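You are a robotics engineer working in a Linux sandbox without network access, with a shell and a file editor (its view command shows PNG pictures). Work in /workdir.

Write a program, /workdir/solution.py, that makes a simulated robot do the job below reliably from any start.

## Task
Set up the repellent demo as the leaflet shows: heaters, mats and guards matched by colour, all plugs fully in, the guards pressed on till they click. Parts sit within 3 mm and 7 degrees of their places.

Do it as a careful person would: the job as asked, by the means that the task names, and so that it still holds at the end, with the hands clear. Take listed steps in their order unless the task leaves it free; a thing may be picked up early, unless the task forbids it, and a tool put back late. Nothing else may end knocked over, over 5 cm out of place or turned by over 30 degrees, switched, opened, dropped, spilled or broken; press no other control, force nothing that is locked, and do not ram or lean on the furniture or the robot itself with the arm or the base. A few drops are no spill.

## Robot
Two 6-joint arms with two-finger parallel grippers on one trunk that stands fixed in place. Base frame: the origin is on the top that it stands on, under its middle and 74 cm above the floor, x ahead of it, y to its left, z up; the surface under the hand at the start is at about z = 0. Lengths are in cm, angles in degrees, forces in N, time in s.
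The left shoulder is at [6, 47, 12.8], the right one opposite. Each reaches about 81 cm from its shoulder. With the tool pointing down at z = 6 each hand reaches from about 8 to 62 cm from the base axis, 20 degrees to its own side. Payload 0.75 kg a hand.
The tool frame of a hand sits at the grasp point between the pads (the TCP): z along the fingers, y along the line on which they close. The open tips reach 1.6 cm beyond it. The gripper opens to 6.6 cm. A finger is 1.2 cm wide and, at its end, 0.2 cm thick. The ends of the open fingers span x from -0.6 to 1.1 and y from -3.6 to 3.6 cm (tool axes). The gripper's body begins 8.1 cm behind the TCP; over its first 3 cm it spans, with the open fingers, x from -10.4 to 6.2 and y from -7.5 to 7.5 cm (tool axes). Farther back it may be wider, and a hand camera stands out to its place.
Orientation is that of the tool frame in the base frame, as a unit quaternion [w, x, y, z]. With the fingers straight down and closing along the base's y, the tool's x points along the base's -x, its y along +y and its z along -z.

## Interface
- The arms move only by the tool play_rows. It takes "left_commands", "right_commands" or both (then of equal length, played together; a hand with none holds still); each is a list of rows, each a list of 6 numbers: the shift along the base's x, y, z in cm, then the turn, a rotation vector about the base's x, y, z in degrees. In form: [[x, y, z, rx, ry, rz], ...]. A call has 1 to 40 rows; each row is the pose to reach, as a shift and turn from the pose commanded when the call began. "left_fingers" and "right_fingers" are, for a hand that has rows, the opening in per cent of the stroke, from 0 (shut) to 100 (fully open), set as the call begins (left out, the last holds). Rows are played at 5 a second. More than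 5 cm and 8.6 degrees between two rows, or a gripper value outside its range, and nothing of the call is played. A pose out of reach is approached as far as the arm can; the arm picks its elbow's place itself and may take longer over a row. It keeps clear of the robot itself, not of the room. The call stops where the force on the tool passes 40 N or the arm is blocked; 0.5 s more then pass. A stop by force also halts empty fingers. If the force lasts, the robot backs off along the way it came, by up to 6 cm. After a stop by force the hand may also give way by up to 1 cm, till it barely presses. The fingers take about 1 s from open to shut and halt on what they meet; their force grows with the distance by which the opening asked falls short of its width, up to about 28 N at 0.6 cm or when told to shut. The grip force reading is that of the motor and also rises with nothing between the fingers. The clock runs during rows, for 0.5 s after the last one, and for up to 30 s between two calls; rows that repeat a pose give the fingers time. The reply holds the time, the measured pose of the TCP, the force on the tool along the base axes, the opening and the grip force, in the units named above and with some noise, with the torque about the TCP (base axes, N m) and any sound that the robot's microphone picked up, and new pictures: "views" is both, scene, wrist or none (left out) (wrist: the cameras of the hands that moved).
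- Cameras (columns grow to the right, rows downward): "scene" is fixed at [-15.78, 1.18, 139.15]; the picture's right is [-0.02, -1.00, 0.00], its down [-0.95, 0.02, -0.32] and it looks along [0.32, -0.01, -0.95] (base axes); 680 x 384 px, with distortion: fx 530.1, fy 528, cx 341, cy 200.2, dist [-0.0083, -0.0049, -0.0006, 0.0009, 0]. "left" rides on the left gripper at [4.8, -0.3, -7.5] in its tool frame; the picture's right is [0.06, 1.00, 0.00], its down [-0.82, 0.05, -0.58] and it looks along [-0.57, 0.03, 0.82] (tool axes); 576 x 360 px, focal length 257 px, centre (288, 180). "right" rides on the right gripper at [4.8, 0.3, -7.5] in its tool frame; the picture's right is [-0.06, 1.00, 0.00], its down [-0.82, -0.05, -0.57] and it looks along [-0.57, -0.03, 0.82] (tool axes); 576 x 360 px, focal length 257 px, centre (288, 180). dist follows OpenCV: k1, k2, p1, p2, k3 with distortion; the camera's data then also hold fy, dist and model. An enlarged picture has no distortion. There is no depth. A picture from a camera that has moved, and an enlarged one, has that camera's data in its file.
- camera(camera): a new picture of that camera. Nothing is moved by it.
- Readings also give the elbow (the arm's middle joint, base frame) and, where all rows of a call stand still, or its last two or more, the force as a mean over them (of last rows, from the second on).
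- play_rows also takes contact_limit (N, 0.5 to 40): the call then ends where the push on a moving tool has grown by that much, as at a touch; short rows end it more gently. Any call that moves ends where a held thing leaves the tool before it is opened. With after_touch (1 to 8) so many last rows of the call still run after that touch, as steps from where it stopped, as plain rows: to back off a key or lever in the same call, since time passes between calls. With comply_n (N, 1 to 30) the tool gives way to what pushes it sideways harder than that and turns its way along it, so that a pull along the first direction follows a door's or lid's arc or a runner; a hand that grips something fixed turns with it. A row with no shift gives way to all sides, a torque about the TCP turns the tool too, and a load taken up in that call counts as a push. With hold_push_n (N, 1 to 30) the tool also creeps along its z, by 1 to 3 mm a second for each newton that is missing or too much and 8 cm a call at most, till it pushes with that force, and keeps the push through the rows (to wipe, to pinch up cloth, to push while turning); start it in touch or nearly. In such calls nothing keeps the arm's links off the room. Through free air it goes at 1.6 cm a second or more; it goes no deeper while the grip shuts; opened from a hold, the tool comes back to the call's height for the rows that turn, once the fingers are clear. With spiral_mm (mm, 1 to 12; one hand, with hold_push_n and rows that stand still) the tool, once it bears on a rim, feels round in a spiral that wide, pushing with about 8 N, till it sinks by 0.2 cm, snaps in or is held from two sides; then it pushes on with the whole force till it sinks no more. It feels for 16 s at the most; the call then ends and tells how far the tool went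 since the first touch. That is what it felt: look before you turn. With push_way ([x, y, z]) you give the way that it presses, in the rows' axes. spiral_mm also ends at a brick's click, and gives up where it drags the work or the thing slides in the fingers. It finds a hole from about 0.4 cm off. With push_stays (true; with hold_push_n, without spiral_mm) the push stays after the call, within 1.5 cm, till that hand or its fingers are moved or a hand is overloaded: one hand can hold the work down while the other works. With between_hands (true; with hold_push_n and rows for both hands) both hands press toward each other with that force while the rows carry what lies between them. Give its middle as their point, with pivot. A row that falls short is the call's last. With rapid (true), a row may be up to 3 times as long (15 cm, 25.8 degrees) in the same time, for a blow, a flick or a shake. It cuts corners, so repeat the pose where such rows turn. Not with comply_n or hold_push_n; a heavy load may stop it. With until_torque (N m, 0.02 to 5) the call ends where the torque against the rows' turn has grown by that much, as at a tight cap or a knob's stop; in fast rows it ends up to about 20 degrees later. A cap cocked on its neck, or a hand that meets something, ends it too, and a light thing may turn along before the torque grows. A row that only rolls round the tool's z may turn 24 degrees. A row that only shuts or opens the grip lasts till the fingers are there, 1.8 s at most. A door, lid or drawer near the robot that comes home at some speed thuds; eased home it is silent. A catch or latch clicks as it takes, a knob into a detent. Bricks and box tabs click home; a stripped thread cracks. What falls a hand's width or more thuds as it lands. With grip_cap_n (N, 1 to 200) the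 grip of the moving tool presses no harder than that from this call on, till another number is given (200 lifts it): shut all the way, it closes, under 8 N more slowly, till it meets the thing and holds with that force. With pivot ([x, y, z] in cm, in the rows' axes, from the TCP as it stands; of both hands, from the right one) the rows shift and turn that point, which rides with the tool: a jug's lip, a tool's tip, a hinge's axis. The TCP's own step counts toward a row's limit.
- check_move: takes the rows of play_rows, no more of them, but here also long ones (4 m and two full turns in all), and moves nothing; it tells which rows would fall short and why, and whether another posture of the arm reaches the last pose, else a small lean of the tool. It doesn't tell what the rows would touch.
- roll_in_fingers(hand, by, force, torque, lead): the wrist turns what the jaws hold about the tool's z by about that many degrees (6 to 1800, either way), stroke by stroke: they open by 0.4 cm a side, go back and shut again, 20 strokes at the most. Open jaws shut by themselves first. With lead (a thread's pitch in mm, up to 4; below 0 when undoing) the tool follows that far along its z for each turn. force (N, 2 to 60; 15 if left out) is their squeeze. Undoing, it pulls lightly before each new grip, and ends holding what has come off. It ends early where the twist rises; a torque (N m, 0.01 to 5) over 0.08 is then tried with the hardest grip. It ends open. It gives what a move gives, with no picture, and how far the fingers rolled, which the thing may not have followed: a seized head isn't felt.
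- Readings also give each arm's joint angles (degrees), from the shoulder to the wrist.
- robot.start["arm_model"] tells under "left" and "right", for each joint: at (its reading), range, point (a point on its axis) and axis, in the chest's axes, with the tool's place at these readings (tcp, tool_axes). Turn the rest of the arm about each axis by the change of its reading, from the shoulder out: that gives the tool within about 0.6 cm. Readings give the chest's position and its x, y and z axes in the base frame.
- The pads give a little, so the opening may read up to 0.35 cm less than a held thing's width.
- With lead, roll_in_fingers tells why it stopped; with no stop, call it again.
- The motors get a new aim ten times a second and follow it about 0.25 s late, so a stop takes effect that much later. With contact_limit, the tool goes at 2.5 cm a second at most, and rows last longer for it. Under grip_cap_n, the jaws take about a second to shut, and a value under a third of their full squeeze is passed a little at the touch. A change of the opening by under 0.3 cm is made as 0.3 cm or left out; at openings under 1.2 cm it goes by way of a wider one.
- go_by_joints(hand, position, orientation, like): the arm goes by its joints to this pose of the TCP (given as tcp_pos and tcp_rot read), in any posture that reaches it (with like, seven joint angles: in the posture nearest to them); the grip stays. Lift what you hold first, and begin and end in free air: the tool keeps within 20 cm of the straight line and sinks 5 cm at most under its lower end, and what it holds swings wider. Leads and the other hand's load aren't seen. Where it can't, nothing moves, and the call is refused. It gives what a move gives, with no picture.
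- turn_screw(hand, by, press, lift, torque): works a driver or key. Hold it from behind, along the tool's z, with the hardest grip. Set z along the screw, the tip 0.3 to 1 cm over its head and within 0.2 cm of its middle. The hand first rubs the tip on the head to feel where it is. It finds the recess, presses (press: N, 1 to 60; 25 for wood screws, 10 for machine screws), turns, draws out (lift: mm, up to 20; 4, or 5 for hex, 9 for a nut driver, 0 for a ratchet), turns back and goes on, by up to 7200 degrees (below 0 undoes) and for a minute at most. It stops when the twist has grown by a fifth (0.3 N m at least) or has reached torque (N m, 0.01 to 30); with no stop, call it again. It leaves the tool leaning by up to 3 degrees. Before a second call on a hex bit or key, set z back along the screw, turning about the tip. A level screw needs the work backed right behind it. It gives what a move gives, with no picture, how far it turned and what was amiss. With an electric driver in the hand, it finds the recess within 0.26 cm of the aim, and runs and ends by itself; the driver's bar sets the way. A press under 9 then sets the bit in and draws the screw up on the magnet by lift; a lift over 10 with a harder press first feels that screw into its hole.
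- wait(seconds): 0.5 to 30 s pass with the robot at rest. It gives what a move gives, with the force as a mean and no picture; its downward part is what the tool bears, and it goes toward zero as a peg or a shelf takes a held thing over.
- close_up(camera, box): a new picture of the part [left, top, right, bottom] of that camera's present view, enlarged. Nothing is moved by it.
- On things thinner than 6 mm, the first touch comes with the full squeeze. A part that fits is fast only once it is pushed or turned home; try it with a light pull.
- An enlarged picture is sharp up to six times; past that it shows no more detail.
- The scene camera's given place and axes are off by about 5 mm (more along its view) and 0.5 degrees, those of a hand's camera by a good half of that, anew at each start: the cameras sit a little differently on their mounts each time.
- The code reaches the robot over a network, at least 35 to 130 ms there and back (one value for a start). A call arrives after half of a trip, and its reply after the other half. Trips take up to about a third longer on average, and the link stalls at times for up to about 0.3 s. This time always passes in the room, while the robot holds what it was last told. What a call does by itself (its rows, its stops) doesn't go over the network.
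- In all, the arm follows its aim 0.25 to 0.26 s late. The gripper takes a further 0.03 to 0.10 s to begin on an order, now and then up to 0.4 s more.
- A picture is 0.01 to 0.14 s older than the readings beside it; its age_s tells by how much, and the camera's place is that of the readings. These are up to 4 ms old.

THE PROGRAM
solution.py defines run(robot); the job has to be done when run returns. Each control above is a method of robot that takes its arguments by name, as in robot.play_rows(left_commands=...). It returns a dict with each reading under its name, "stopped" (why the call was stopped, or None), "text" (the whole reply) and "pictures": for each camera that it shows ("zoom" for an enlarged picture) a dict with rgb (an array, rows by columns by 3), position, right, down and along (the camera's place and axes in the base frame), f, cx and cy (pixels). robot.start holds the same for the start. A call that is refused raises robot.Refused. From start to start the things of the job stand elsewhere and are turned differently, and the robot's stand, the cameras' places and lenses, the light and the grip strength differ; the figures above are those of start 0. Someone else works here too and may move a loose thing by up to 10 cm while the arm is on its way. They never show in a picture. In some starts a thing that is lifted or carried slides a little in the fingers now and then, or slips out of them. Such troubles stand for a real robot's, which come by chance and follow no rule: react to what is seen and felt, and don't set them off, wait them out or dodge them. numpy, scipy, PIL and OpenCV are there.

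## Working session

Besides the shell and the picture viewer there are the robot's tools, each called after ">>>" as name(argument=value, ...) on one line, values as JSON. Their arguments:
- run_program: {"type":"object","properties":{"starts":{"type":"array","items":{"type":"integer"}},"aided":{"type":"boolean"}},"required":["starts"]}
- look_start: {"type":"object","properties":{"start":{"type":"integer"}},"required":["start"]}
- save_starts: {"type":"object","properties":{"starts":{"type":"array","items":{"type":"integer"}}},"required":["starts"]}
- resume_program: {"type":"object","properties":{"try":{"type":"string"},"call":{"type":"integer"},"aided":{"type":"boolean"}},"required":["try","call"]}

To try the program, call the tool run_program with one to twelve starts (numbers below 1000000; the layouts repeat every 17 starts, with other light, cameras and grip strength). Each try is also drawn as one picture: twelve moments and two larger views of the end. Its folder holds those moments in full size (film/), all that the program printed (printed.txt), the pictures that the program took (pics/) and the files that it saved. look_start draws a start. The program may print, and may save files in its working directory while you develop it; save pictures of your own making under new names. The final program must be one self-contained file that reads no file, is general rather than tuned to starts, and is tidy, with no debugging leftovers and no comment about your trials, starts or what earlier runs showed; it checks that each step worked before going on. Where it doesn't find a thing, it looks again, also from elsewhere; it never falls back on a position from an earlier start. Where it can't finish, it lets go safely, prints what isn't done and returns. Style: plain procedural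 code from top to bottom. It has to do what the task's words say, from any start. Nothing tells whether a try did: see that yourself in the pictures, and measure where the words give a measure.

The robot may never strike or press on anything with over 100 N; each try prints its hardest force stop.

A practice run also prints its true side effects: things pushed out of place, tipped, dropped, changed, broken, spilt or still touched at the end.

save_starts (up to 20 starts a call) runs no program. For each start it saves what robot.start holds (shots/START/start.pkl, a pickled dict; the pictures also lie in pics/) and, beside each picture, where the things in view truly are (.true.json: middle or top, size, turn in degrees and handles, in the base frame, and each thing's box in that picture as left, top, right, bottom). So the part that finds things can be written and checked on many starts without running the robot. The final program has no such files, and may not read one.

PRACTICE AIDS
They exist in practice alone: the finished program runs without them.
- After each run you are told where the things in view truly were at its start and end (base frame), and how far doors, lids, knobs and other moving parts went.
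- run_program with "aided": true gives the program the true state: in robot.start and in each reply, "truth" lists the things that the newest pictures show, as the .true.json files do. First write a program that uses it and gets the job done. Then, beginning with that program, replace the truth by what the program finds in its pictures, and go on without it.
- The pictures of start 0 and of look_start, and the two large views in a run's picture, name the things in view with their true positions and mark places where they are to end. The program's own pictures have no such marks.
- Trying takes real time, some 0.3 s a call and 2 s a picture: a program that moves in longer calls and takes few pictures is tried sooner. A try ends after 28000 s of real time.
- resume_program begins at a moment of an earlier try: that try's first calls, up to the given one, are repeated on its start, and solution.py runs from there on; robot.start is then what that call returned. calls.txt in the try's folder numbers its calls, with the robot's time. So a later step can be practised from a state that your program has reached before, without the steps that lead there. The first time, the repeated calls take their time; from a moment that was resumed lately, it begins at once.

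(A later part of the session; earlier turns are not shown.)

```bash
cd /workdir; cat src/40_look.py; cat src/50_plan.py
```

```text
# ---------------------------------------------------------------- looking

def hand_view(hand, picture):
    """A hand camera's picture as a view from where that camera truly is."""
    arm = ARMS[hand]
    tool = tool_pose(hand)
    on_tool = inv(arm["read"]) @ camera_pose(picture)
    view = make_view(picture, tool @ arm["mount"] @ on_tool)
    mask_fingers(view, tool, arm["opening"])
    view["tool"] = tool
    return view


def frame_box(view, points, margin):
    """The part of a full view that holds these points, in the view's own proportions and enlarged six times at most."""
    size = np.array(view["blind"].shape[::-1])
    pixels = np.clip(project(view, points), 0, size)
    share = np.clip(((np.ptp(pixels, axis=0) + 2 * margin) / size).max(), 1 / 6, 1)
    corner = np.clip((pixels.max(0) + pixels.min(0) - share * size) / 2, 0, (1 - share) * size)
    return [int(round(value)) for value in (*corner, *(corner + share * size))]


def look(camera, points=None, margin=10):
    """A new view from the scene camera or a hand's camera: all of it, or enlarged on the given points."""
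    robot = STATE["robot"]
    if camera != "scene":
        note(robot.wait(seconds=0.5))
    if points is None:
        picture = robot.camera(camera=camera)["pictures"][camera]
    else:
        picture = robot.close_up(camera=camera, box=frame_box(expected_view(camera), points, margin))["pictures"]["zoom"]
    view = make_view(picture, STATE["scene"]["pose"]) if camera == "scene" else hand_view(camera, picture)
    view["robot"] = robot_balls(camera)
    return view


def robot_balls(camera):
    """Balls that cover the robot as this camera sees it."""
    balls = [np.linspace((0, 0, 3, 6), (-1, 0, 12, 3), 3)]
    for hand, arm in ARMS.items():
        balls += [arm_balls(hand, arm["joints"])[:6 if hand == camera else None], [[*arm["shoulder"][:2], 3, 11]]]
        balls += [placed(tool_pose(hand), np.array([[0, 3, -1.5, 3.5], [0, -3, -1.5, 3.5], [-2, 0, -11, 9], [0, 0, -19, 5]]))] * (hand != camera)
    return np.vstack(balls)


def expected_view(camera):
    """A camera's geometry as it stands now, without taking a picture."""
    return STATE["scene"] if camera == "scene" else view_from(camera, tool_pose(camera))


def view_from(hand, T):
    """The geometry of a hand's camera with the tool at this pose."""
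    return {**ARMS[hand]["lens"], "pose": T @ ARMS[hand]["eye"]}


def viewpoints(hand, target, distance, leans, rolls=(0,)):
    """Reachable and free poses of the tool from which its camera sees a point beyond the fingers, the nearest first."""
    room, balls, found = surroundings(hand), moving_balls(hand), []
    for lean, yaw, roll in itertools.product(leans, range(0, 360, 24), rolls):
        camera = shift(*target) @ turn(Z, yaw) @ turn(X, 180 - lean) @ shift(z=-distance) @ turn(Z, roll) @ turn(X, -14)
        T = camera @ inv(ARMS[hand]["eye"])
        if leeway(hand, T) > 3 and arm_clearance(hand, joints_for(hand, T), balls, room) > 2.5:
            found.append(T)
    return sorted(found, key=lambda T: np.linalg.norm(joints_for(hand, T) - ARMS[hand]["joints"]))


def calibrate_mount(hand, picture):
    """Find how the hand's camera truly sits, from the open fingers in its picture."""
    arm = ARMS[hand]
    on_tool = inv(arm["read"]) @ camera_pose(picture)
    view = make_view(picture, on_tool)
    fingers = finger_outline(arm["opening"])
    starts = [slide(fingers, shift(z=depth), view, 20) for depth in (-0.35, 0, 0.35)]
    found = max((fit(fingers, T, [view], (0.3, 0.3, 0.3, 0.2, 0.2, 0.2), prior=np.eye(4)) for T in starts), key=lambda r: r["share"])
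    if found["share"] > arm.get("mount_share", 0):
        mask_fingers(view, found["pose"], arm["opening"])
        arm.update(mount=inv(found["pose"]), mount_share=found["share"], eye=inv(found["pose"]) @ on_tool,
                   lens={key: view[key] for key in ("focal", "centre", "blind")})


def place_board(view, guess, rough=False, others=()):
    """The board's pose in a view; from a rough guess it is also sought along its length."""
    if not rough:
        found = fit(BOARD, guess, [view], (0.5, 0.5, 0.5, 1, 1, 1), (10, 5, 3), others)
        if found["share"] > 0.8:
            return found
    found = fit(BOARD, slide(BOARD, guess, view, 40, others), [view], (3, 3, 3, 5, 5, 5), (24, 12, 6, 3), others)
    for _ in range(2):
        if found["share"] < 0.88:
            tries = [fit(BOARD, found["pose"] @ shift(x), [view], (1, 1, 1, 3, 3, 3), (8, 6, 3), others)
                     for x in (-3, -2, -1.3, -0.6, 0, 0.6, 1.3, 2, 3)]
            found = max([found] + tries, key=lambda r: r["share"])
    return found


def search_board(view):
    """Find the board anywhere on the table by its green field, white strip and coloured labels."""
    spots = [(x, y, BOARD_TOP, 3) for x in np.linspace(-16.8, 16.8, 9) for y in (5, -3.4, -7)]
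    spots += [(x, y, STRIP_TOP, 4) for x in np.linspace(-14, 14, 8) for y in (-1.4, 1.4)]
    spots += [(SOCKETS[name] + x, -5.3, BOARD_TOP, k) for k, name in enumerate(SCENTS) for x in (-2, -1, 0, 1, 2)]
    spots = np.array(spots)
    maps = [cv2.blur(cv2.dilate(m, np.ones((3, 3))), (5, 5)) for m in view["maps"][:5]]
    grid = np.array(list(itertools.product(np.arange(15, 55, 1.0), np.arange(-35, 35, 1.0), [0])))
    best = []
    for yaw in range(-140, -39, 4):
        pixels = project(view, grid[:, None] + apply(turn(Z, yaw), spots[:, :3]))
        score = sum(sample(maps[k], pixels[:, spots[:, 3] == k]).sum(1) for k in range(5))
        best.append((score.max(), shift(*grid[score.argmax()]) @ turn(Z, yaw)))
    best.sort(key=lambda item: -item[0])
    return max((fit(BOARD, T, [view], (2, 2, 1, 1, 1, 5), (8, 5, 3)) for _, T in best[:3]), key=lambda r: r["count"])


def calibrate_arms(sightings, guess):
    """From the hand cameras' poses relative to the board: the board's place and each arm's standing joint errors."""
    spread = np.r_[1.0, 1.0, 0.7, np.tile([0.8, 0.6, 0.8, 3, 3, 3, 0.15, 0.1, 0.25], 2)]

    def misses(x):
        board = shift(x[0], x[1]) @ guess @ turn(Z, x[2])
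        for k, hand in enumerate(HANDS):
            ARMS[hand]["bias"] = x[3 + 9 * k:12 + 9 * k]
        rows = [row_between(true_pose(hand, joints), board @ seen @ inv(ARMS[hand]["eye"])) for hand, joints, seen in sightings]
        return np.r_[(np.array(rows) / [0.07, 0.07, 0.07, 0.2, 0.2, 0.2]).ravel(), x / spread]

    x = least_squares(misses, np.zeros(21), loss="soft_l1", diff_step=None, x_scale=spread).x
    STATE["things"]["board"] = shift(x[0], x[1]) @ guess @ turn(Z, x[2])
    return np.abs(misses(x)[:-21]).reshape(-1, 6).max(1)


def calibrate():
    """Find the board, and learn from it how the arms and the scene camera truly stand."""
    robot, things = STATE["robot"], STATE["things"]
    things["unseen"] = np.eye(4)
    for hand in HANDS:
        calibrate_mount(hand, robot.start["pictures"][hand])
        park(hand)
    picture = robot.camera(camera="scene")["pictures"]["scene"]
    STATE["scene"] = make_view(picture, camera_pose(picture))
    guess = level(search_board(STATE["scene"])["pose"], 0)
    sightings = []
    for hand, side in zip(HANDS, (-1, 1)):
        choices = [T for x, distance in ((5, 24), (8, 29), (3, 31))
                   for T in viewpoints(hand, apply(guess, (side * x, -1, 3)), distance, (10, 30, 45))]
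        visited, mine = [ARMS[hand]["joints"]], []
        while choices and len(mine) < 6 and len(visited) < 12:
            novelty = [min(np.linalg.norm((joints_for(hand, T) - q) * [1, 1, 1, 1, 1, 0.5]) for q in visited) for T in choices]
            travel(hand, choices.pop(np.argmax(novelty)))
            note(robot.wait(seconds=0.5))
            visited.append(ARMS[hand]["joints"])
            picture = robot.camera(camera=hand)["pictures"][hand]
            calibrate_mount(hand, picture)
            view = hand_view(hand, picture)
            found = place_board(view, guess, rough=True)
            if found["share"] > 0.75:
                mine.append((ARMS[hand]["joints"], inv(found["pose"]) @ view["pose"]))
                calibrate_arms(sightings + [(hand, *m) for m in mine], guess)
        sightings += [(hand, *m) for m in mine]
        park(hand)
    calibrate_arms(sightings, guess)
    view = look("scene", apply(things["board"], BOARD["point"]), 15)
    found = place_board(view, things["board"], rough=True)
    found = fit(BOARD, found["pose"], [view], (0.3, 0.3, 0.3, 0.1, 0.1, 0.1), (6, 3), prior=things["board"])
    STATE["scene"]["pose"] = things["board"] @ inv(found["pose"]) @ view["pose"]


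def look_from(hand, choices, points=None, margin=10):
    """Go to the first of the poses that there is a way to, and take a view of the points."""
    for T in choices[:6]:
        way = route(hand, T)
        if way:
            follow(hand, way)
            return [look(hand, points, margin)]
    return []


def well_seen(hand, T, points):
    """Which of the points the hand's camera would see from this pose of the tool, near enough and from above."""
    view = view_from(hand, T)
    eye = view["pose"][:3, 3]
    hidden = np.any([shadowed(b, points, eye, 0) for b in ROOM["boxes"]], 0)
    return in_sight(view, project(view, points), 15) & (np.linalg.norm(points - eye, axis=1) < min(62, 1.6 * eye[2])) & ~hidden


def overview():
    """Views of the whole table, from both hands and from the scene camera."""
    table = np.array(list(itertools.product(range(0, 61, 4), range(-64, 65, 4), [2])), float)
    wanted, views = np.ones(len(table)), []
    for hand, side in zip(HANDS, (1, -1)):
        aims = np.array(list(itertools.product((15, 30, 45), (0, 20 * side, 40 * side)))) + RANDOM.uniform(-5, 5, (9, 2))
        choices = [T for x, y in aims for T in viewpoints(hand, (x, y, 0), 45, (10, 30))]
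        sees = np.array([well_seen(hand, T, table) for T in choices], float) * np.where(side * table[:, 1] > -8, 1, 0.2)
        for _ in range(5):
            order = np.argsort(-sees @ wanted)
            views += look_from(hand, [choices[k] for k in order])
            wanted[well_seen(hand, tool_pose(hand), table)] *= 0.25
        park(hand)
    for x, y in itertools.product((15, 45), (44, 0, -44)):
        views.append(look("scene", [(x + a, y + b, 0) for a in (-16, 16) for b in (-23, 23)], 2))
    return views

# ---------------------------------------------------------------- planning the grasps

# How far each kind of thing sinks from its first touch to its seat.
SINK = {"cover": BLADE, "heater": BLADE, "mat": 2.0, "guard": 0.8, "card": 1.7}
# How high over its seat each kind of thing is clear of what it is fitted to.
ABOVE = {**SINK, "guard": 2.5}
# Pinches: the thing's axis that the fingers close on, its width there, the point between them,
# how far the fingertips go past that point, and a price for the less handy ones.
PINCHES = {
    "cover": [(Y, 0.8, (0, 0, 1.25), 0.4, 0), (X, 2.6, (0, 0, 1.25), 0.4, 1), (X, 3.6, (0, 0, 0.15), 0.4, 4), (Y, 3.2, (0, 0, 0.15), 0.4, 4)],
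    "heater": [(Y, 5.2, (0, 0, 2), 0.8, 0), (X, 4.4, (0, 0, 2), 0.8, 0.5), (Y, 5.2, (0, 0, 1.8), -0.6, 3), (X, 4.4, (0, 0, 1.8), -0.8, 3),
               (Z, 3.4, (0, 1.7, 1.7), 0, 4), (Z, 3.4, (0, -1.7, 1.7), 0, 4)],
    "mat": [(Y, 0.3, (0, 0, 3.2), 0.35, 0)],
    "guard": [(Y, 1.8, (0, 0, 1.9), 0.45, 0), (X, 3.6, (0, 0, 1.9), 0.4, 0), (Z, 2.9, (0, 0, 1.45), 0.4, 3)],
    "card": [(Y, 0.3, (0, 0, 11.3), 0.9, 0)],
}


def kind_of(name):
    return name.split()[-1]


def on_board(name):
    """The thing's place in the board's frame."""
    kind = kind_of(name)
    if kind == "card":
        return shift(0, RAIL_Y, RAIL_TOP - SINK[kind])
    height = STRIP_TOP + (COLLAR_TOP - SINK[kind] if kind in ("mat", "guard") else 0)
    return shift(SOCKETS["spare" if kind == "cover" else name.split()[0]], 0, height)


def places(name):
    """The poses in which the thing is in its place."""
    return [STATE["things"]["board"] @ on_board(name) @ flip for flip in FLIPS[:1 if name == "card" else 2]]


def grasps(name):
    """The ways to hold a thing, each with the tool's pose in the thing's frame."""
    itself, found = boxes_of([(MODELS[name], np.eye(4))]), []
    for (axis, width, point, past, price), pitch, roll in itertools.product(PINCHES[kind_of(name)], range(0, 360, 5), (0, 180)):
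        ahead = X if axis[2] else -Z
        G = shift(*point) @ turn(axis, pitch) @ frame(np.cross(axis, ahead), axis, ahead, np.zeros(3)) @ turn(Z, roll) @ shift(-0.3, 0, past - 1.6)
        opening = min(width + 1.8, 6.6)
        sweep = np.vstack([placed(G @ shift(z=-back), hand_balls(gape)) for back, gape in ((0, width + 0.3), (0, opening), (1.5, opening))])
        if clearances(sweep, itself, -np.inf).min() > 0.05 and (past > 0.2 or pitch % 15 == 0):
            found.append({"pose": G, "width": width, "opening": opening, "price": price, "tilt": angle(G[:3, 2], -Z)})
    return found


def strain(hand, T, opening, room, rise):
    """A price for having the tool at this pose and for coming to it; infinite where that can't be done."""
    if T[2, 2] > -0.45:
        return np.inf
    slack, clear = np.inf, np.inf
    balls = hand_balls(opening)
    balls[2 * len(FINGER):, 3] += 0.3
    for pose in (T, T @ shift(z=-3.5), raised(T, rise)):
        joints = joints_for(hand, pose)
        slack = min(slack, spare(joints))
        clear = min(clear, arm_clearance(hand, joints, balls, room)) if slack > 2 else 0
        if clear < 0.1:
            return np.inf
    failures = sum((np.array(gap(T, failed)) < (3, 22)).all() for failed in STATE["failed"])
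    return 0.4 / clear + 6 / slack + 2 * failures ** 2


def ways_to_take(name, pose, options, rooms):
    """For each (hand, grasp) that can take the thing from this pose or put it there: its price."""
    prices = {(hand, k): strain(hand, pose @ GRASPS[name][k]["pose"], GRASPS[name][k]["opening"], rooms[hand], 3.5) for hand, k in options}
    return {key: price for key, price in prices.items() if price < np.inf}


def ways_to_fit(name, options, rooms):
    """For each (hand, grasp) that can fit the thing to its place: its price, and the thing's pose there."""
    rise = ABOVE[kind_of(name)] + 1.4
    found = {}
    for (hand, k), seat in itertools.product(options, places(name)):
        grasp = GRASPS[name][k]
        if grasp["tilt"] < 56:
            price = strain(hand, seat @ grasp["pose"], grasp["width"] + 1, rooms[hand], rise) + (grasp["tilt"] / 25) ** 2 + grasp["price"]
            if price < found.get((hand, k), [np.inf])[0]:
                found[hand, k] = price, seat
    return found


def stops(name):
    """Poses in which the thing may be set down on its way: on free parts of the table, or a mat in a free slot."""
    kind = kind_of(name)
    if kind == "mat":
        return [T for other in STEPS if kind_of(other) == "mat" and other not in STATE["done"] + [name] for T in places(other)]
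    spots = np.array(list(itertools.product(range(12, 50, 4), range(-36, 37, 4), [9], [0])), float)
    room = surroundings("left", [name], alone=True)
    free = clearances(spots, {**room, "half": room["half"] + np.tile([0, 0, 9], len(room["radius"]))})
    chosen = []
    for spot in spots[np.argsort(np.abs(spots[:, 1]) / 12 - np.minimum(free, 8))]:
        if free[(spots == spot).all(1)][0] > 5 and all(np.linalg.norm(spot - other) > 11 for other in chosen):
            chosen.append(spot)
    ups = {"heater": [X, -X, Y, -Y], "guard": [Z, Y, -Y], "cover": [(0, 0.78, 0.62), (0, -0.78, 0.62)], "card": []}[kind]
    return resting(name, [spot[:3] for spot in chosen[:7]], upended(ups, 30)) if ups else []


def plan(name):
    """The next move for a thing: a hand, a grasp, the pose to take it to, and whether that is its place."""
    things = STATE["things"]
    rooms = {hand: surroundings(hand, [name], alone=True) for hand in HANDS}
    options = [(hand, k) for hand in HANDS for k in range(len(GRASPS[name]))]
    takes = ways_to_take(name, things[name], options, rooms)
    fits = ways_to_fit(name, options, rooms)
    moves = [(takes[key] + fits[key][0], key, fits[key][1], True) for key in takes if key in fits]
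    takes = {key: price + GRASPS[name][key[1]]["price"] for key, price in takes.items()}
    firsts, seconds = sorted(takes, key=takes.get), sorted(fits, key=lambda key: fits[key][0])
    for stop in stops(name) if takes else ():
        bar = min([move[0] for move in moves], default=np.inf) - 4
        puts = ways_to_take(name, stop, [key for key in firsts if takes[key] < bar - 2][::3], rooms)
        if puts:
            key = min(puts, key=lambda key: puts[key] + takes[key])
            first = takes[key] + puts[key]
            onward = ways_to_take(name, stop, [key for key in seconds if first + fits[key][0] < bar][::3], rooms)
            rest = min([price + fits[key][0] for key, price in onward.items()], default=50 + abs(stop[1, 3]) + angle(stop[:3, 2], Z))
            moves.append((first + rest + 3, key, stop, False))
    if not moves:
        raise Trouble(f"there is no way to take the {name}")
    price, (hand, k), goal, final = min(moves, key=lambda move: move[0])
    STATE["price"] = price  #DBG
    return hand, GRASPS[name][k], goal, final


STEPS = ["cover", *(f"{scent} {kind}" for kind in ("heater", "mat", "guard") for scent in SCENTS), "card"]
GRASPS = {name: grasps(name) for name in STEPS}
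```

```bash
cd /workdir; cat src/45_find.py
```

```text
# ---------------------------------------------------------------- finding the things

FURNITURE = ("leaflet", "plug holder", "mat holder")
FLIPS = (np.eye(4), turn(Z, 180), turn(X, 180), turn(Y, 180))
DIRECTIONS = np.array([d for d in itertools.product((-1, 0, 1), repeat=3) if any(d)], float)


def corners(b, grow=0.0):
    return b["middle"] + np.array(list(itertools.product((-1, 1), repeat=3))) * (b["half"] + grow)


def outer_points(name):
    return np.vstack([corners(b) for b in MODELS[name]["boxes"]])


def skin(b):
    """Points on the faces of a box, and the area vector that each stands for."""
    half = b["half"] - 0.1 * b["radius"]
    counts = np.ceil((4 + 0.3 * half.max()) * half / half.max()).astype(int)
    points, areas = [], []
    for k, s in itertools.product(range(3), (-1, 1)):
        steps = [[s] if j == k else (np.arange(counts[j]) + 0.5) / counts[j] * 2 - 1 for j in range(3)]
        face = np.array(list(itertools.product(*steps))) * half + b["middle"]
        points += list(face)
        areas += [s * np.eye(3)[k] * 4 * half.prod() / half[k] / len(face)] * len(face)
    return np.array(points), np.array(areas)


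def paint(mask, view, points):
    """Fill the outline of some points, unless they reach behind the camera."""
    if apply(inv(view["pose"]), points)[:, 2].min() > 1:
        cv2.fillConvexPoly(mask, cv2.convexHull(np.clip(project(view, points), -9000, 9000).astype(np.int32)), 1)


def evidence(view, name):
    """Where the view shows the thing's colour, with all left out that the robot and known things account for."""
    colour = MODELS[name]["boxes"][0]["colour"]
    hidden = view["blind"].copy()
    for other, T in STATE["things"].items():
        for b in MODELS[other]["boxes"] if other != name else ():
            if b["colour"] == colour or other in ("leaflet", "card"):
                paint(hidden, view, apply(T, corners(b, 1.5 if other == "leaflet" else 0.3)))
        for p in MODELS[other]["patches"] if other == "board" else ():
            if p["colour"] == colour:
                paint(hidden, view, apply(T, corners({"middle": p["middle"], "half": np.r_[p["half"], 0]}, 0.3)))
    for x, y, z, radius in view["robot"]:
        paint(hidden, view, np.array([x, y, z]) + radius * unit(DIRECTIONS))
    own = view["maps"][COLOURS.index(colour)]
    if colour not in TINTS:
        plain = (1 - view["maps"][:len(TINTS)].max(0)) * (1 - hidden)
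        light = cv2.medianBlur(view["light"], 3)
        light = light / np.percentile(np.r_[light[(plain > 0.9) & (light > 0.6)][::7], 1], 50 if name != "leaflet" else 30)
        ramp = ([1.12, 1.24], [0, 1]) if colour == "white" else ([0.2, 0.3, 0.62, 0.72], [0, 1, 1, 0])
        own = cv2.medianBlur((plain * np.interp(light, *ramp)).astype(np.float32), 3 if colour == "white" else 5)
    own = cv2.morphologyEx(own, cv2.MORPH_CLOSE, np.ones((21, 21) if name == "leaflet" else (7, 7)))
    own = cv2.GaussianBlur(own * (1 - hidden), (0, 0), 0.7)
    return {**view, "own": own, "blind": hidden, "sums": cv2.integral(own)}


def overlap(name, poses, views):
    """For each pose of the thing: how well its outline and the colour's blotch cover one another, from 0 to 1."""
    body = MODELS[name]["boxes"][0]
    points, areas = skin(body)
    both, either, looks = np.zeros((3, len(poses)))
    for view in views:
        size = np.array(view["own"].shape[::-1])
        local = inv(view["pose"]) @ poses
        middle = local[:, :3, :3] @ body["middle"] + local[:, :3, 3]
        beyond = np.abs(middle[:, :2] + middle[:, 2:] * (view["centre"] - size / 2) / view["focal"]) - middle[:, 2:] * size / 2 / view["focal"]
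        index = np.flatnonzero((middle[:, 2] > 5) & (beyond.max(1) < 1.5 * body["half"].max()))
        at = points @ local[index, :3, :3].transpose(0, 2, 1) + local[index, None, :3, 3]
        depth = np.maximum(at[..., 2], 1)
        pixels = at[..., :2] / depth[..., None] * view["focal"] + view["centre"] + 0.5
        weight = np.maximum(-(areas @ local[index, :3, :3].transpose(0, 2, 1) * at).sum(2), 0) / depth ** 3 * view["focal"].prod()
        seen = weight * in_sight(view, pixels, 0)
        u, v = np.clip(pixels, 0, size - 1).astype(int).transpose(2, 0, 1)
        around = middle[index, None] + (np.linalg.norm(body["half"]) + 0.7) * unit(DIRECTIONS)
        around = np.clip(around[..., :2] / np.maximum(around[..., 2:], 1) * view["focal"] + view["centre"], 0, size).astype(int)
        (u0, v0), (u1, v1) = around.min(1).T, around.max(1).T
        blotch = view["sums"][v1, u1] - view["sums"][v0, u1] - view["sums"][v1, u0] + view["sums"][v0, u0]
        common = np.minimum((seen * view["own"][v, u]).sum(1), blotch)
        share = seen.sum(1) / weight.sum(1)
        trust = share * (middle[index, 2] / view["focal"][0]) ** 1.5
        both[index] += trust * common
        either[index] += trust * (seen.sum(1) + blotch - common)
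        looks[index] += share
    return both / (either + 1e-9) * looks / (looks + 0.7)


def blotches(name, views):
    """Places on the table where the views show about as much of the thing's colour as it has."""
    body = MODELS[name]["boxes"][0]
    sides = np.sort(2 * body["half"])
    spots = []
    for view in views:
        _, _, stats, centres = cv2.connectedComponentsWithStats((view["own"] > 0.5).astype(np.uint8))
        places = on_level(view, centres[1:], sides[1] / 2)
        area = stats[1:, 4] * (apply(inv(view["pose"]), places)[:, 2] / view["focal"][0]) ** 2
        spots += list(places[(area > 0.15 * sides[0] * sides[2]) & (area < 3 * sides[1] * sides[2])
                             & (np.abs(places[:, :2] - [33, 0]) < [40, 72]).all(1)])
    apart = []
    for spot in spots:
        if all(np.linalg.norm(spot - other) > 1 + 0.1 * sides[2] for other in apart):
            apart.append(spot)
    return apart


def upended(ups, step=15):
    """All the ways to stand with one of the given own directions up."""
    tips = [turn(unit(np.cross(up, Z)) if angle(up, Z) < 179 else X, angle(up, Z)) for up in np.array(ups, float)]
    return [turn(Z, yaw) @ tip for tip in tips for yaw in range(0, 360, step)]


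def attitudes(name):
    """The own directions that can point up while the thing rests on the table."""
    points = outer_points(name)
    hull = ConvexHull(points)
    areas = np.linalg.norm(np.cross(*(points[hull.simplices[:, k]] - points[hull.simplices[:, 0]] for k in (1, 2))), axis=1)
    return np.unique(-hull.equations[areas > 0.3, :3].round(3) + 0.0, axis=0)


def resting(name, spots, turns):
    """Poses of a thing that touch the table, with its body's middle over one of the spots."""
    middle = MODELS[name]["boxes"][0]["middle"]
    turns = [R @ shift(*-middle) for R in turns]
    return [shift(x, y, -apply(R, outer_points(name))[:, 2].min()) @ R for R in turns for x, y, _ in spots]


def climb(name, views, poses, count, axes=Z):
    """The best of the poses, each shifted and turned about the given base axes till it covers the colour best."""
    body = MODELS[name]["boxes"][0]
    poses = np.array(poses).reshape(-1, 4, 4)
    score = overlap(name, poses, views)
    best = np.argsort(-score)[:count]
    poses, score = poses[best] @ shift(*body["middle"]), score[best]
    for spread in np.geomspace(1, 0.15, 10):
        tries = np.repeat(poses[:, None], 30, 1)
        tries[..., :3, 3] += RANDOM.normal(0, spread * (0.5 + 0.08 * body["half"].max()), (len(poses), 30, 3))
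        tries[..., :3, :3] = Rotation.from_rotvec(RANDOM.normal(0, 0.12 * spread, (30, 3)) * axes).as_matrix() @ tries[..., :3, :3]
        lowest = (tries[..., 2, :3] @ (corners(body) - body["middle"]).T).min(-1) + tries[..., 2, 3]
        tries[..., 2, 3] += np.clip(lowest, *(0, 0) if name in FURNITURE else (-0.4, 9)) - lowest
        scores = overlap(name, tries.reshape(-1, 4, 4) @ shift(*-body["middle"]), views).reshape(-1, 30)
        better = scores.max(1) > score
        poses[better], score = tries[better, scores[better].argmax(1)], np.maximum(score, scores.max(1))
    return [poses[k] @ shift(*-body["middle"]) for k in np.argsort(-score)]


def occluders(name):
    """The known things that may hide a part of this one."""
    return [(MODELS[other], T) for other, T in STATE["things"].items() if other not in (name, "unseen")]


def lay(name, T, views, slack, reaches=(10, 5, 3)):
    """Fit a thing's edges to the views; gives the pose and the share of the edges that each view bears out."""
    model, others = MODELS[name], occluders(name)
    views = [view for view in views if len(visible_edges(model, T, view)["index"]) > 12]
    found = fit(model, T, views, slack, reaches, others)
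    each = [fit(model, found["pose"], [view], (0.3, 0.3, 0.3, 1, 1, 1), (4, 3), others) for view in views]
    return found["pose"], joint_share(each)


def distinct(name, poses, distance, degrees):
    """The poses without those that nearly repeat an earlier one."""
    middle, kept = shift(*MODELS[name]["boxes"][0]["middle"]), []
    for T in poses:
        gaps = [gap(T @ middle @ flip, other @ middle) for other in kept for flip in FLIPS]
        if all(apart > distance or turned > degrees for apart, turned in gaps):
            kept.append(T)
    return kept


def seats(name):
    """Where the mat holder has a seat for this thing."""
    if "mat holder" not in STATE["things"]:
        return []
    places = [shift(x, -2.8, 1.5) for x in (-5.5, 0, 5.5)] if name.endswith("mat") else [shift(0, 3.5, 0.4)] * (name == "card")
    return [STATE["things"]["mat holder"] @ flip @ place for flip in FLIPS[:2] for place in places]


def candidates(name, views):
    """The likeliest poses of a thing in views of the whole table, each with its merit, the best first."""
    shown = [evidence(view, name) for view in views]
    if name == "leaflet":
        poses = resting(name, list(itertools.product(range(45, 80, 4), range(-32, 33, 4), [0])),
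                        [turn(Z, yaw) @ turn(X, -28) for yaw in range(-130, -49, 10)])
    else:
        poses = resting(name, blotches(name, shown), upended([Z] if name in FURNITURE else [X, Y, Z]))
    poses = distinct(name, climb(name, shown, poses, 20), 3, 180)[:3]
    seated = np.array(seats(name)).reshape(-1, 4, 4)
    if overlap(name, seated, shown).max(initial=0) > 0.2:
        poses = [seated[overlap(name, seated, shown).argmax()]]
    standing = name in FURNITURE or (name == "card" and len(poses) == 1 and poses[0][2, 2] > 0.98)
    laid = [lay(name, T, views, (1, 1, 0.02, 0.1, 0.1, 8) if standing else (0.5, 0.5, 0.5, 4, 4, 4)) for T in poses]
    return sorted([(share * overlap(name, T[None], shown)[0] ** 0.5, T) for T, share in laid], key=lambda item: -item[0])


def worth(found):
    """How convincing a fit is."""
    return found["share"] * found["count"] / (found["count"] + 15)


def closest_pose(name, views, guess):
    """The pose, in any attitude near a guess, that close views bear out best, and its share of edges."""
    model, others = MODELS[name], occluders(name)
    middle = shift(*model["boxes"][0]["middle"])
    shown, spot = [evidence(view, name) for view in views], [(guess @ middle)[:3, 3]]
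    poses, slack = [guess], (1, 1, 0.3, 1, 1, 12)
    if name != "card":
        slack = (1, 1, 1, 12, 12, 12)
        slanted = [up for up in itertools.product(range(-2, 3), range(3), range(-2, 3)) if np.abs(up).max() == 2]
        for ups, count, axes in (([X], 3, Z), ([Y], 3, Z), ([Z], 4, Z), (slanted, 14, 1)):
            poses += distinct(name, climb(name, shown, resting(name, spot, upended(ups)), 4 * count, axes), 1, 12)[:count]
        poses += [T @ middle @ FLIPS[2] @ inv(middle) for T in poses]
        lying = resting(name, spot, upended([up for up in attitudes(name) if up[0] > 0 or (up[0] == 0 and up[1] >= 0)], 20))
        lying = [fit(model, slide(model, T, views[0], 36, others), views[:1], (1, 1, 1, 5, 5, 5), (10, 4), others) for T in lying]
        poses += [found["pose"] for found in sorted(lying, key=worth)[-8:]]
    results = []
    for view in views:
        fits = [fit(model, slide(model, T, view, 12, others), [view], slack, (12, 6, 3), others) for T in poses]
        for found in sorted(fits, key=worth)[-5:]:
            each = [fit(model, slide(model, found["pose"], other, 14, others), [other], (0.4, 0.4, 0.4, 2, 2, 2), (8, 5, 3), others)
                    for other in views]
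            results.append((mean_pose([r["pose"] for r in each]), joint_share(each)))
    return max(results, key=lambda item: item[1])


def righted(name, T, views):
    """Of the poses that look alike, the one with a mat's or the card's top up and the card's print to the front."""
    middle = shift(*MODELS[name]["boxes"][0]["middle"])
    if name.endswith(("mat", "card")) and T[2, 2] < 0:
        T = T @ middle @ FLIPS[2] @ inv(middle)
    if name.endswith(("mat", "card")) and angle(T[:3, 2], Z) < 5:
        T = level(T @ middle, (T @ middle)[2, 3]) @ inv(middle)
    if name == "card":
        face, vote = apply(T, list(itertools.product(np.linspace(-6.5, 6.5, 20), [0], np.linspace(5, 11, 12)))), 0
        for view in views:
            dark, bright = np.percentile(sample(view["light"], project(view, face)[None]), (30, 93))
            vote -= unit(apply(inv(T @ middle), view["pose"][:3, 3]))[1] ** 3 * np.clip(bright / dark - 1.9, -0.6, 0.6)
        T = T @ FLIPS[int(vote < 0)]
    return T


def mean_pose(poses):
    return poses[0] @ pose_of(np.mean([six_of(inv(poses[0]) @ T) for T in poses], 0))


def joint_share(fits):
    """The share of the visible edges that were found, over several fits."""
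    return sum(r["count"] for r in fits) / (sum(r["count"] / (r["share"] + 1e-6) for r in fits) + 8)


def survey():
    """Find the rough poses of all things that are not in their places yet."""
    things = STATE["things"]
    for hand in HANDS:
        set_fingers(hand, 6.6)
        park(hand)
    things["unseen"] = np.eye(4)
    views = overview()
    groups = [FURNITURE[:1], FURNITURE[1:], ["card"], *([f"{scent} {kind}" for kind in ("heater", "guard", "mat")] for scent in SCENTS), ["cover"]]
    for name in set(things) - set(STATE["done"]) - {"board"}:
        del things[name]
    for group in groups:
        pending = [name for name in group if name not in STATE["done"]]
        while pending:
            found = {name: candidates(name, views) for name in pending}
            name = max(pending, key=lambda name: found[name][0][0] if found[name] else 0)
            STATE["leads"][name] = [T for merit, T in found[name] if merit > 0.08]
            if found[name] and found[name][0][0] > (0.3 if name.endswith(("heater", "guard")) else 0.15):
                things[name] = found[name][0][1]
            pending.remove(name)


def inspect(name, guess):
    """Look at a thing closely from several sides; if it is there, gives the hand that looks at it."""
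    body = MODELS[name]["boxes"][0]
    centre, radius = apply(guess, body["middle"]), np.linalg.norm(body["half"])
    hand = HANDS[int(centre[1] < 0)]
    make_room(hand)
    set_fingers(hand, 6.6)
    choices = viewpoints(hand, centre, 22 + radius, (15, 35, 50), (-60, 0, 60))
    choices = [T for T in choices if len(visible_edges(MODELS[name], guess, view_from(hand, T), occluders(name))["index"])
               > 0.6 * len(visible_edges(MODELS[name], guess, view_from(hand, T))["index"])]
    choices.sort(key=lambda T: np.abs(unit((view_from(hand, T)["pose"][:3, 3] - centre) @ guess[:3, :3])).min() < 0.3)
    views, share = [], 0
    while choices and len(views) < 4 and (len(views) < 2 or share < 0.72):
        views += look_from(hand, choices, centre + (radius + 4) * unit(DIRECTIONS), 0)
        sight = expected_view(hand)["pose"][:3, 3] - centre
        choices = [T for T in choices[1:] if angle(view_from(hand, T)["pose"][:3, 3] - centre, sight) > 38]
        if len(views) > 1 or (views and not choices):
            pose, share = closest_pose(name, views, guess)
            print("  inspect", name, [view["id"] for view in views], round(share, 2), pose[:3, 3], "tilt", round(angle(pose[:3, 2], Z)))  #DBG
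            if share < 0.3:
                break
    if share > 0.58:
        STATE["things"][name] = righted(name, pose, views)
        return hand
    return None


def locate(name):
    """Make sure of a thing's pose: where it was last seen, or else wherever a new survey shows it."""
    things = STATE["things"]
    for again in (False, True, True):
        if again:
            survey()
        guesses = [things[name]] if name in things else []
        for guess in guesses + STATE["leads"].pop(name, [])[len(guesses):]:
            hand = inspect(name, guess)
            if hand:
                return hand
    raise Trouble(f"the {name} was not found")
```

```bash
cd /workdir; cat src/60_handle.py src/70_run.py; cat exp/log.py exp/none.py
```

```text
# ---------------------------------------------------------------- handling

TIP = np.array([0.3, 0, 1.6])
# Where a thing is pinched, in the tool's frame, and how far it may shift and turn there.
PINCH, PINCH_SLACK = shift(0.3, 0, 1.1), (0.2, 0.1, 0.2, 0.5, 3, 0.5)
CLICKING = ("cover", "heater", "guard")
# Where the shut fingers can press on a thing, in its own frame.
TOPS = {"cover": (0, 0, 1.9), "heater": (0, 1.4, HEATER_TOP), "guard": (0, 0, 2.9)}


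def refit(model, starts, views, slack, others, reach=16, about=np.eye(4)):
    """The best fit of a model near one of the given poses."""
    fits = [fit(model, start, views, slack, (10, 5, 3), others, T, about)
            for T in starts for start in [T] + [slide(model, T, view, reach, others) for view in views]]
    return max(fits, key=worth)


def confirm(hand, name):
    """Look at a thing that lies before the hand, and correct its pose."""
    things = STATE["things"]
    view = look(hand, apply(things[name], outer_points(name)), 40)
    slack = (0.4, 0.4, 0.4, 0.2, 0.2, 2) if things[name][2, 2] > 0.999 else (0.4, 0.4, 0.4, 1, 1, 1)
    found = refit(MODELS[name], [things[name]], [view], slack, occluders(name), 36, shift(*MODELS[name]["boxes"][0]["middle"]))
    print("   confirm", view["id"], round(found["share"], 2), row_between(things[name], found["pose"]))  #DBG
    if found["share"] < 0.5 or found["count"] < 12:
        raise Trouble(f"the {name} is not where it was")
    things[name] = found["pose"]


def holding(hand):
    """Whether the fingers still have what they took."""
    arm = ARMS[hand]
    return bool(arm["load"]) and arm["opening"] > arm["grasp"]["width"] - min(0.6, 0.75 * arm["grasp"]["width"])


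def check_hold(hand):
    if not holding(hand):
        raise Trouble(f"the {ARMS[hand]['load']} slipped out of the fingers")


def squared(grip, grasp):
    """A thing's pose in the tool's frame, set midway between the pads and flat against them."""
    return inv(grasp["pose"] @ pose_of(six_of(inv(grip @ grasp["pose"])) * [1, 0, 1, 0, 1, 0]))


def first_in_reach(hand, poses):
    return next((T for T in poses if leeway(hand, T) > 0), poses[-1])


def take(hand, name, grasp):
    """Pick a thing up."""
    arm, things = ARMS[hand], STATE["things"]
    make_room(hand)
    set_fingers(hand, grasp["opening"])
    before = things[name] @ grasp["pose"] @ shift(z=-3.5)
    travel(hand, first_in_reach(hand, [before @ shift(z=-3.5), raised(before, 3), before]))
    confirm(hand, name)
    glide(hand, things[name] @ grasp["pose"] @ shift(z=-3.5))
    confirm(hand, name)
    goal = things[name] @ grasp["pose"]
    for back, within in ((2.5, 0.2), (0.7, 0.15)):
        glide(hand, goal @ shift(z=-back))
        settle(hand, goal @ shift(z=-back), TIP, within, 3)
    settle(hand, goal, TIP)
    print("   at grasp", miss_at(hand, goal, TIP), arm["force"])  #DBG
    play(hand, [arm["aim"]] * 8, 0)
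    print("   closed", arm["opening"], miss_at(hand, goal, TIP), arm["force"])  #DBG
    if abs(arm["opening"] - grasp["width"] + 0.1) > min(0.45, grasp["width"] / 2):
        set_fingers(hand, grasp["opening"])
        raise Trouble(f"the {name} was not gripped as planned")
    arm.update(load=name, grasp=grasp, grip=squared(inv(tool_pose(hand)) @ things.pop(name), grasp))
    for height in (0.8, 2, 3.5):
        glide(hand, raised(goal, height), 0.3)
    print("   lifted", arm["opening"], arm["force"])  #DBG
    check_hold(hand)


def insight(name, pose, view):
    """What a view tells about a thing's pose, as an inverse covariance; the camera's own place is not quite sure."""
    slope = visible_edges(MODELS[name], pose, view, occluders(name))["slope"]
    sharpness = 16 * slope.T @ slope / (len(slope) + 30)
    return sharpness @ np.linalg.inv(np.eye(6) + np.diag([0.04, 0.04, 0.04, 0.3, 0.3, 0.3]) ** 2 @ sharpness)


def post_watch(hand, views):
    """Bring the other hand to where its camera adds most to the views of the held thing's foot; tells whether it got there."""
    arm, watcher, tool = ARMS[hand], other_hand(hand), tool_pose(hand)
    name, pose = arm["load"], tool @ arm["grip"]
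    points = outer_points(name)
    feet = np.array([np.r_[axis, np.radians(np.cross(p, axis))] for p in points[points[:, 2] < points[:, 2].min() + 0.01] for axis in (X, Y)])
    known = stiffness_of(PINCH_SLACK, inv(arm["grip"]) @ PINCH) + sum(insight(name, pose, view) for view in views)
    palm, spot, choices = boxes_of([], placed(tool, PALM)), pose[:3, 3] + Z, []
    for T in [T for distance in (20, 27, 35) for T in viewpoints(watcher, spot, distance, (38, 53, 68), (-40, 0, 40))]:
        view = view_from(watcher, T)
        view["blind"] = view["blind"].copy()
        mask_fingers(view, tool, arm["opening"])
        if clearances(np.linspace([*spot, 1], [*view["pose"][:3, 3], 1], 20), palm).min() > 0:
            choices.append((np.trace(feet @ np.linalg.solve(known + insight(name, pose, view), feet.T)) / len(feet), T))
    for _, T in sorted(choices, key=lambda item: item[0])[:8]:
        way = route(watcher, T, 4)
        if way:
            print("    post", round(_ ** 0.5, 3), view_from(watcher, T)["pose"][:3, 3] - spot)  #DBG
            follow(watcher, way)
            return True
    return False


def assembly():
    """The board and the heaters in it, as one shape."""
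    boxes, patches = list(BOARD["boxes"]), list(BOARD["patches"])
    for name in [name for name in STATE["done"] if kind_of(name) == "heater"]:
        boxes += [{**b, "middle": apply(on_board(name), b["middle"])} for b in MODELS[name]["boxes"][:2]]
        patches += [{**p, "middle": apply(on_board(name), p["middle"])} for p in MODELS[name]["patches"]]
    return shape(boxes, patches, spacing=0.25)


def view_of_seat(camera, name, pose, seat):
    """A view of a thing at its seat, with the camera's place corrected by how it sees the board."""
    things, other = STATE["things"], other_hand(camera)
    view = look(camera, np.vstack([apply(pose, outer_points(name)), apply(seat, 5 * unit(DIRECTIONS))]), 25)
    if apply(inv(view["pose"]), tool_pose(other)[:3, 3])[2] > 12:
        mask_fingers(view, tool_pose(other), ARMS[other]["opening"])
    others = [(MODELS[thing], T) for thing, T in {**things, name: pose}.items()
              if thing != "board" and (kind_of(thing) != "heater" or thing not in STATE["done"])]
    found = refit(assembly(), [things["board"]], [view], (0.3, 0.3, 0.3, 0.4, 0.4, 0.4), others, 30, inv(things["board"]) @ seat)
    print("    host", view["id"], round(found["share"], 2), round(found["count"]), row_between(seat, found["pose"] @ inv(things["board"]) @ seat))  #DBG
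    view["fix"] = things["board"] @ inv(found["pose"])
    view["pose"] = view["fix"] @ view["pose"]
    return view


def watch(hand, seat):
    """Views of the held thing over its seat, from its own hand and from up to two places of the other."""
    arm = ARMS[hand]
    views = [view_of_seat(hand, arm["load"], tool_pose(hand) @ arm["grip"], seat)]
    while len(views) < 3 and post_watch(hand, views):
        views.append(view_of_seat(other_hand(hand), arm["load"], tool_pose(hand) @ arm["grip"], seat))
    return views


def sight(hand, views, seat):
    """See how the held thing stands to its seat; gives the pose of the tool that would have it there."""
    arm = ARMS[hand]
    check_hold(hand)
    name, grip = arm["load"], squared(arm["grip"], arm["grasp"])
    tool, pinch = views[0]["fix"] @ tool_pose(hand), inv(grip) @ PINCH
    found = refit(MODELS[name], [tool @ shift(y=aside) @ grip for aside in (-0.13, 0, 0.13)], views, PINCH_SLACK, occluders(name), 16, pinch)
    if found["share"] < 0.66:
        slid = [tool @ PINCH @ turn(Y, degrees) @ shift(z=out) @ inv(pinch) for degrees in range(-24, 25, 8) for out in (-0.5, 0, 0.5)]
        other = refit(MODELS[name], slid, views, PINCH_SLACK, occluders(name), 24, pinch)
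        found = other if worth(other) > worth(found) + 0.08 else found
    print("    held", round(found["share"], 2), round(found["count"]), "slid", six_of(inv(tool @ PINCH) @ found["pose"] @ pinch), "off", row_between(seat, found["pose"]))  #DBG
    STATE.setdefault("dbg", []).append((name, "board", [(v["id"], v["pose"]) for v in views], found["pose"], STATE["things"]["board"]))  #DBG
    if found["share"] > 0.4:
        arm["grip"] = inv(tool) @ found["pose"]
    return inv(views[0]["fix"]) @ seat @ inv(arm["grip"])


def lower(hand, goal, point, guided):
    """Go down in small steps till something resists, and give the height that is left over the goal.

    Under the height from which the thing is guided by its seat, the tool is no longer steered sideways.
    """
    for _ in range(40):
        miss = miss_at(hand, goal, point)
        if miss[2] > 1 or ARMS[hand]["force"][2] > TOUCH:
            break
        nudge(hand, np.r_[0.3 * miss[:2] * (-miss[2] > guided), -0.15, 0, 0, 0], point)
        print("     lower", miss_at(hand, goal, point), ARMS[hand]["force"])  #DBG
    return -miss_at(hand, goal, point)[2]


def ease(hand, point):
    """Take the pressure off what the tool bears on."""
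    for _ in range(8):
        if ARMS[hand]["force"][2] > 5:
            bear(hand, point, 1)


def push(hand, point, most):
    """Press down, harder and harder up to a force, till a click is heard; then ease off."""
    start, force = apply(tool_pose(hand), point), TOUCH
    for _ in range(16):
        sunk = (start - apply(tool_pose(hand), point))[2]
        if STATE["clicked"] or sunk > 1.2 or ARMS[hand]["force"][2] > most - 1:
            break
        force = min(max(force, ARMS[hand]["force"][2]) + 4, most + 1)
        reply = bear(hand, point, force)
        print("     push", round(force), round(sunk, 2), ARMS[hand]["force"], reply.get("heard"))  #DBG
        if reply["stopped"]:
            break
    ease(hand, point)


def let_go(hand):
    """Open the fingers and back away from the thing."""
    arm = ARMS[hand]
    STATE["things"][arm["load"]] = tool_pose(hand) @ arm["grip"]
    arm["load"] = None
    play(hand, [arm["aim"]] * 5, min(arm["grasp"]["width"] + 1.2, 6.6))
    rest(hand)
    glide(hand, tool_pose(hand) @ shift(z=-3.5), 0.4)


def set_down(hand, pose):
    """Put the held thing on the table."""
    goal = pose @ inv(ARMS[hand]["grip"])
    travel(hand, first_in_reach(hand, [raised(goal, 5), raised(goal, 3.5)]), 0.7)
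    check_hold(hand)
    glide(hand, raised(goal, 1.8))
    settle(hand, raised(goal, 1.0), TIP, 0.15)
    lower(hand, goal, TIP, 0.3)
    check_hold(hand)
    let_go(hand)


def enter(hand, goal, point):
    """Lower the held thing into its seat, trying round about where it meets the rim; tells whether it went in."""
    arm = ARMS[hand]
    kind = kind_of(arm["load"])
    settle(hand, raised(goal, ABOVE[kind] + 0.8), point, 0.15)
    first = RANDOM.uniform(0, 360)
    for count, aside in enumerate((0, 0, 0.1, 0.1, 0.13, 0.16, 0.2)):
        aim = shift(*apply(turn(Z, first + 137.5 * count), aside * X)) @ goal
        hover(hand, raised(aim, SINK[kind] + 0.45), point)
        clear = arm["aim"]
        if lower(hand, aim, point, SINK[kind] - 0.2) < SINK[kind] - 0.4 or STATE["clicked"]:
            return True
        print("  blocked", arm["load"], miss_at(hand, goal, point))  #DBG
        check(hand, play(hand, [raised(clear, height) for height in (0, 0.5, 0)]))
    return False


def insert(hand, seat):
    """Fit the held thing into a seat on the board and let go of it; gives the cameras that see it."""
    arm = ARMS[hand]
    name = arm["load"]
    kind, goal = kind_of(name), seat @ inv(arm["grip"])
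    travel(hand, first_in_reach(hand, [raised(goal, ABOVE[kind] + height) for height in (3.2, 2.4, 1.4)]), 0.7)
    for _ in range(3):
        check_hold(hand)
        glide(hand, raised(goal, ABOVE[kind] + 1.4))
        views = watch(hand, seat)
        cameras = [hand, other_hand(hand)][:len(views)]
        goal = sight(hand, views, seat)
        point = apply(arm["grip"], outer_points(name)[:, 2].min() * Z)
        if enter(hand, goal, point):
            goal = sight(hand, [view_of_seat(camera, name, tool_pose(hand) @ arm["grip"], seat) for camera in cameras], seat)
            miss = miss_at(hand, goal, point)
            if STATE["clicked"] or (-miss[2] < SINK[kind] - 0.35 and np.linalg.norm(miss[:2]) < 0.4 and np.linalg.norm(miss[3:]) < 7):
                push(hand, point, HARDEST if kind in CLICKING else TOUCH + 4)
                let_go(hand)
                return cameras
        print("  not in", name)  #DBG
        ease(hand, point)
        glide(hand, raised(tool_pose(hand), max(ABOVE[kind] + 0.7 + miss_at(hand, goal, point)[2], 0.5)), 0.3)
    raise Trouble(f"the {name} doesn't go in")


def press(name, seat):
    """Press a thing home with the shut fingers; gives the camera that sees it."""
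    rooms = {hand: surroundings(hand, [name], alone=True) for hand in HANDS}
    choices = [(hand, lean, seat @ flip @ shift(*TOPS[kind_of(name)]) @ turn(Z, yaw) @ turn(Y, 180 - lean) @ shift(*-TIP))
               for hand in HANDS for flip in FLIPS[:2] for yaw in range(0, 360, 30) for lean in range(-45, 46, 15)]
    prices = [strain(hand, T, 0, rooms[hand], 3.5) + (lean / 15) ** 2 for hand, lean, T in choices]
    if min(prices) == np.inf:
        raise Trouble(f"there is no way to press the {name}")
    hand, _, goal = choices[np.argmin(prices)]
    make_room(hand)
    set_fingers(hand, 0)
    travel(hand, first_in_reach(hand, [raised(goal, 5), raised(goal, 3.5)]))
    glide(hand, raised(goal, 2))
    goal = inv(view_of_seat(hand, name, seat, seat)["fix"]) @ goal
    settle(hand, raised(goal, 0.8), TIP, 0.12)
    lower(hand, goal, TIP, 0.2)
    push(hand, TIP, HARDEST + 2)
    rest(hand)
    glide(hand, raised(tool_pose(hand), 3.5), 0.4)
    return [hand]


def height_in_seat(name, seat, cameras):
    """How far a thing that has been let go of is seen to stand above its seat."""
    views = [view_of_seat(camera, name, seat, seat) for camera in cameras]
    found = refit(MODELS[name], [seat, raised(seat, 0.6)], views, (0.1, 0.1, 0.3, 1.5, 1.5, 1.5), occluders(name))
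    off = row_between(seat, found["pose"])
    print("  seated", name, round(found["share"], 2), off, STATE["clicked"])  #DBG
    STATE.setdefault("dbg", []).append((name, "board", [(v["id"], v["pose"]) for v in views], found["pose"], STATE["things"]["board"]))  #DBG
    if found["share"] < 0.45 or np.linalg.norm(off[:2]) > 0.4 or np.linalg.norm(off[3:]) > 7:
        raise Trouble(f"the {name} is not seen in its seat")
    STATE["things"][name] = raised(seat, max(off[2], 0))
    return off[2]


def bring(name):
    """Take a thing to its place, by way of other places where it has to be gripped anew.

    Gives its pose there and the cameras that see it.
    """
    for _ in range(4):
        hand = locate(name)
        for seat in places(name):
            if (np.array(gap(seat, STATE["things"][name])) < (0.5, 8)).all():
                return seat, [hand]
        hand, grasp, goal, final = plan(name)
        print(name, hand, "width", grasp["width"], "tilt", round(grasp["tilt"]), "final", final, round(STATE["price"], 1), "call", len(LOG))  #DBG
        STATE["tried"] = STATE["things"][name] @ grasp["pose"]
        take(hand, name, grasp)
        STATE["tried"] = goal @ grasp["pose"]
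        if final:
            return goal, insert(hand, goal)
        (insert if kind_of(name) == "mat" else set_down)(hand, goal)
    raise Trouble(f"the {name} could not be brought within reach of its place")


def place(name):
    """Fit a thing to the board, and make sure by ear or by eye that it is fully in."""
    seat, cameras = bring(name)
    if not STATE["clicked"]:
        height = height_in_seat(name, seat, cameras)
        if kind_of(name) in CLICKING:
            print("no click", name)  #DBG
            cameras = press(name, seat)
            height = 0 if STATE["clicked"] else height_in_seat(name, seat, cameras)
        if height > (0.08 if kind_of(name) in CLICKING else 0.25):
            raise Trouble(f"the {name} is not fully in")
    STATE["things"][name] = seat
    STATE["done"].append(name)


# ---------------------------------------------------------------- the job

def clear_hands():
    """Put down whatever is held, and take both arms out of the way."""
    for hand, arm in ARMS.items():
        rest(hand)
        if not holding(hand):
            arm["load"] = None
        if tool_pose(hand)[2, 3] < 14 or arm["load"]:
            glide(hand, first_in_reach(hand, [raised(tool_pose(hand), 4), tool_pose(hand) @ shift(z=-4)]), 0.4)
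    for hand, arm in ARMS.items():
        if arm["load"]:
            park(other_hand(hand))
            set_down(hand, spare_place(hand))
    for hand in HANDS:
        park(hand)
        set_fingers(hand, 6.6)


def spare_place(hand):
    """A pose in which the held thing can be left."""
    arm = ARMS[hand]
    name, room = arm["load"], surroundings(hand, alone=True)
    poses = seats(name) + stops(name)
    prices = [strain(hand, T @ inv(arm["grip"]), arm["grasp"]["opening"], room, 3.5) for T in poses]
    return poses[np.argmin(prices)]


def run(robot):
    set_up(robot)
    calibrate()
    survey()
    for name in STEPS:
        STATE.update(clicked=False, failed=[])
        for _ in range(5):
            STATE["tried"] = np.eye(4)
            try:
                place(name)
                break
            except Trouble as trouble:
                print(f"Trying again: {trouble}.")
                STATE["failed"].append(STATE["tried"])
                clear_hands()
        else:
            break
    clear_hands()
    print("Not done:", [name for name in STEPS if name not in STATE["done"]])

import pickle, time, builtins, copy
LOG=[]; VIEWS=[]; SNAP=[]; _out=open('trace.txt','w')
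def print(*a,**k):
    builtins.print(f'[{len(LOG)}]',*a,file=_out,flush=True)
    if not str(a[0]).startswith(' '): builtins.print(*a)
class Logged:
    def __init__(s,r): s._r=r; s.start=r.start; s.Refused=r.Refused
    def __getattr__(s,n):
        f=getattr(s._r,n)
        def g(**kw):
            SNAP.append(({h:{k:v for k,v in a.items() if k!='lens'} for h,a in ARMS.items()},{k:copy.copy(v) for k,v in STATE.items() if k not in('robot','dbg','scene')}))
            r=f(**kw); LOG.append((n,kw,{k:v for k,v in r.items() if k!='pictures'})); return r
        return g
_make_view=make_view
def make_view(picture,pose):
    v=_make_view(picture,pose); v['id']=len(VIEWS)
    VIEWS.append(dict(call=len(LOG),pic={**picture,'rgb':cv2.imencode('.jpg',picture['rgb'],[1,97])[1]},pose=pose,things=dict(STATE['things']),arms={h:dict(a) for h,a in ARMS.items()}))
    for a in VIEWS[-1]['arms'].values(): a.pop('lens',None)
    return v
np.set_printoptions(precision=2,suppress=True,linewidth=200)
_run=globals().get('main') or run
def run(robot):
    try: _run(Logged(robot))
    finally: pickle.dump(LOG,open('log.pkl','wb')); pickle.dump(VIEWS,open('views.pkl','wb')); pickle.dump(STATE.get('dbg'),open('dbg.pkl','wb')); pickle.dump((SNAP,{h:a.get('lens') for h,a in ARMS.items()},{k:v for k,v in STATE.get('scene',{}).items() if k in('focal','centre','pose','blind')}),open('snap.pkl','wb'))
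```

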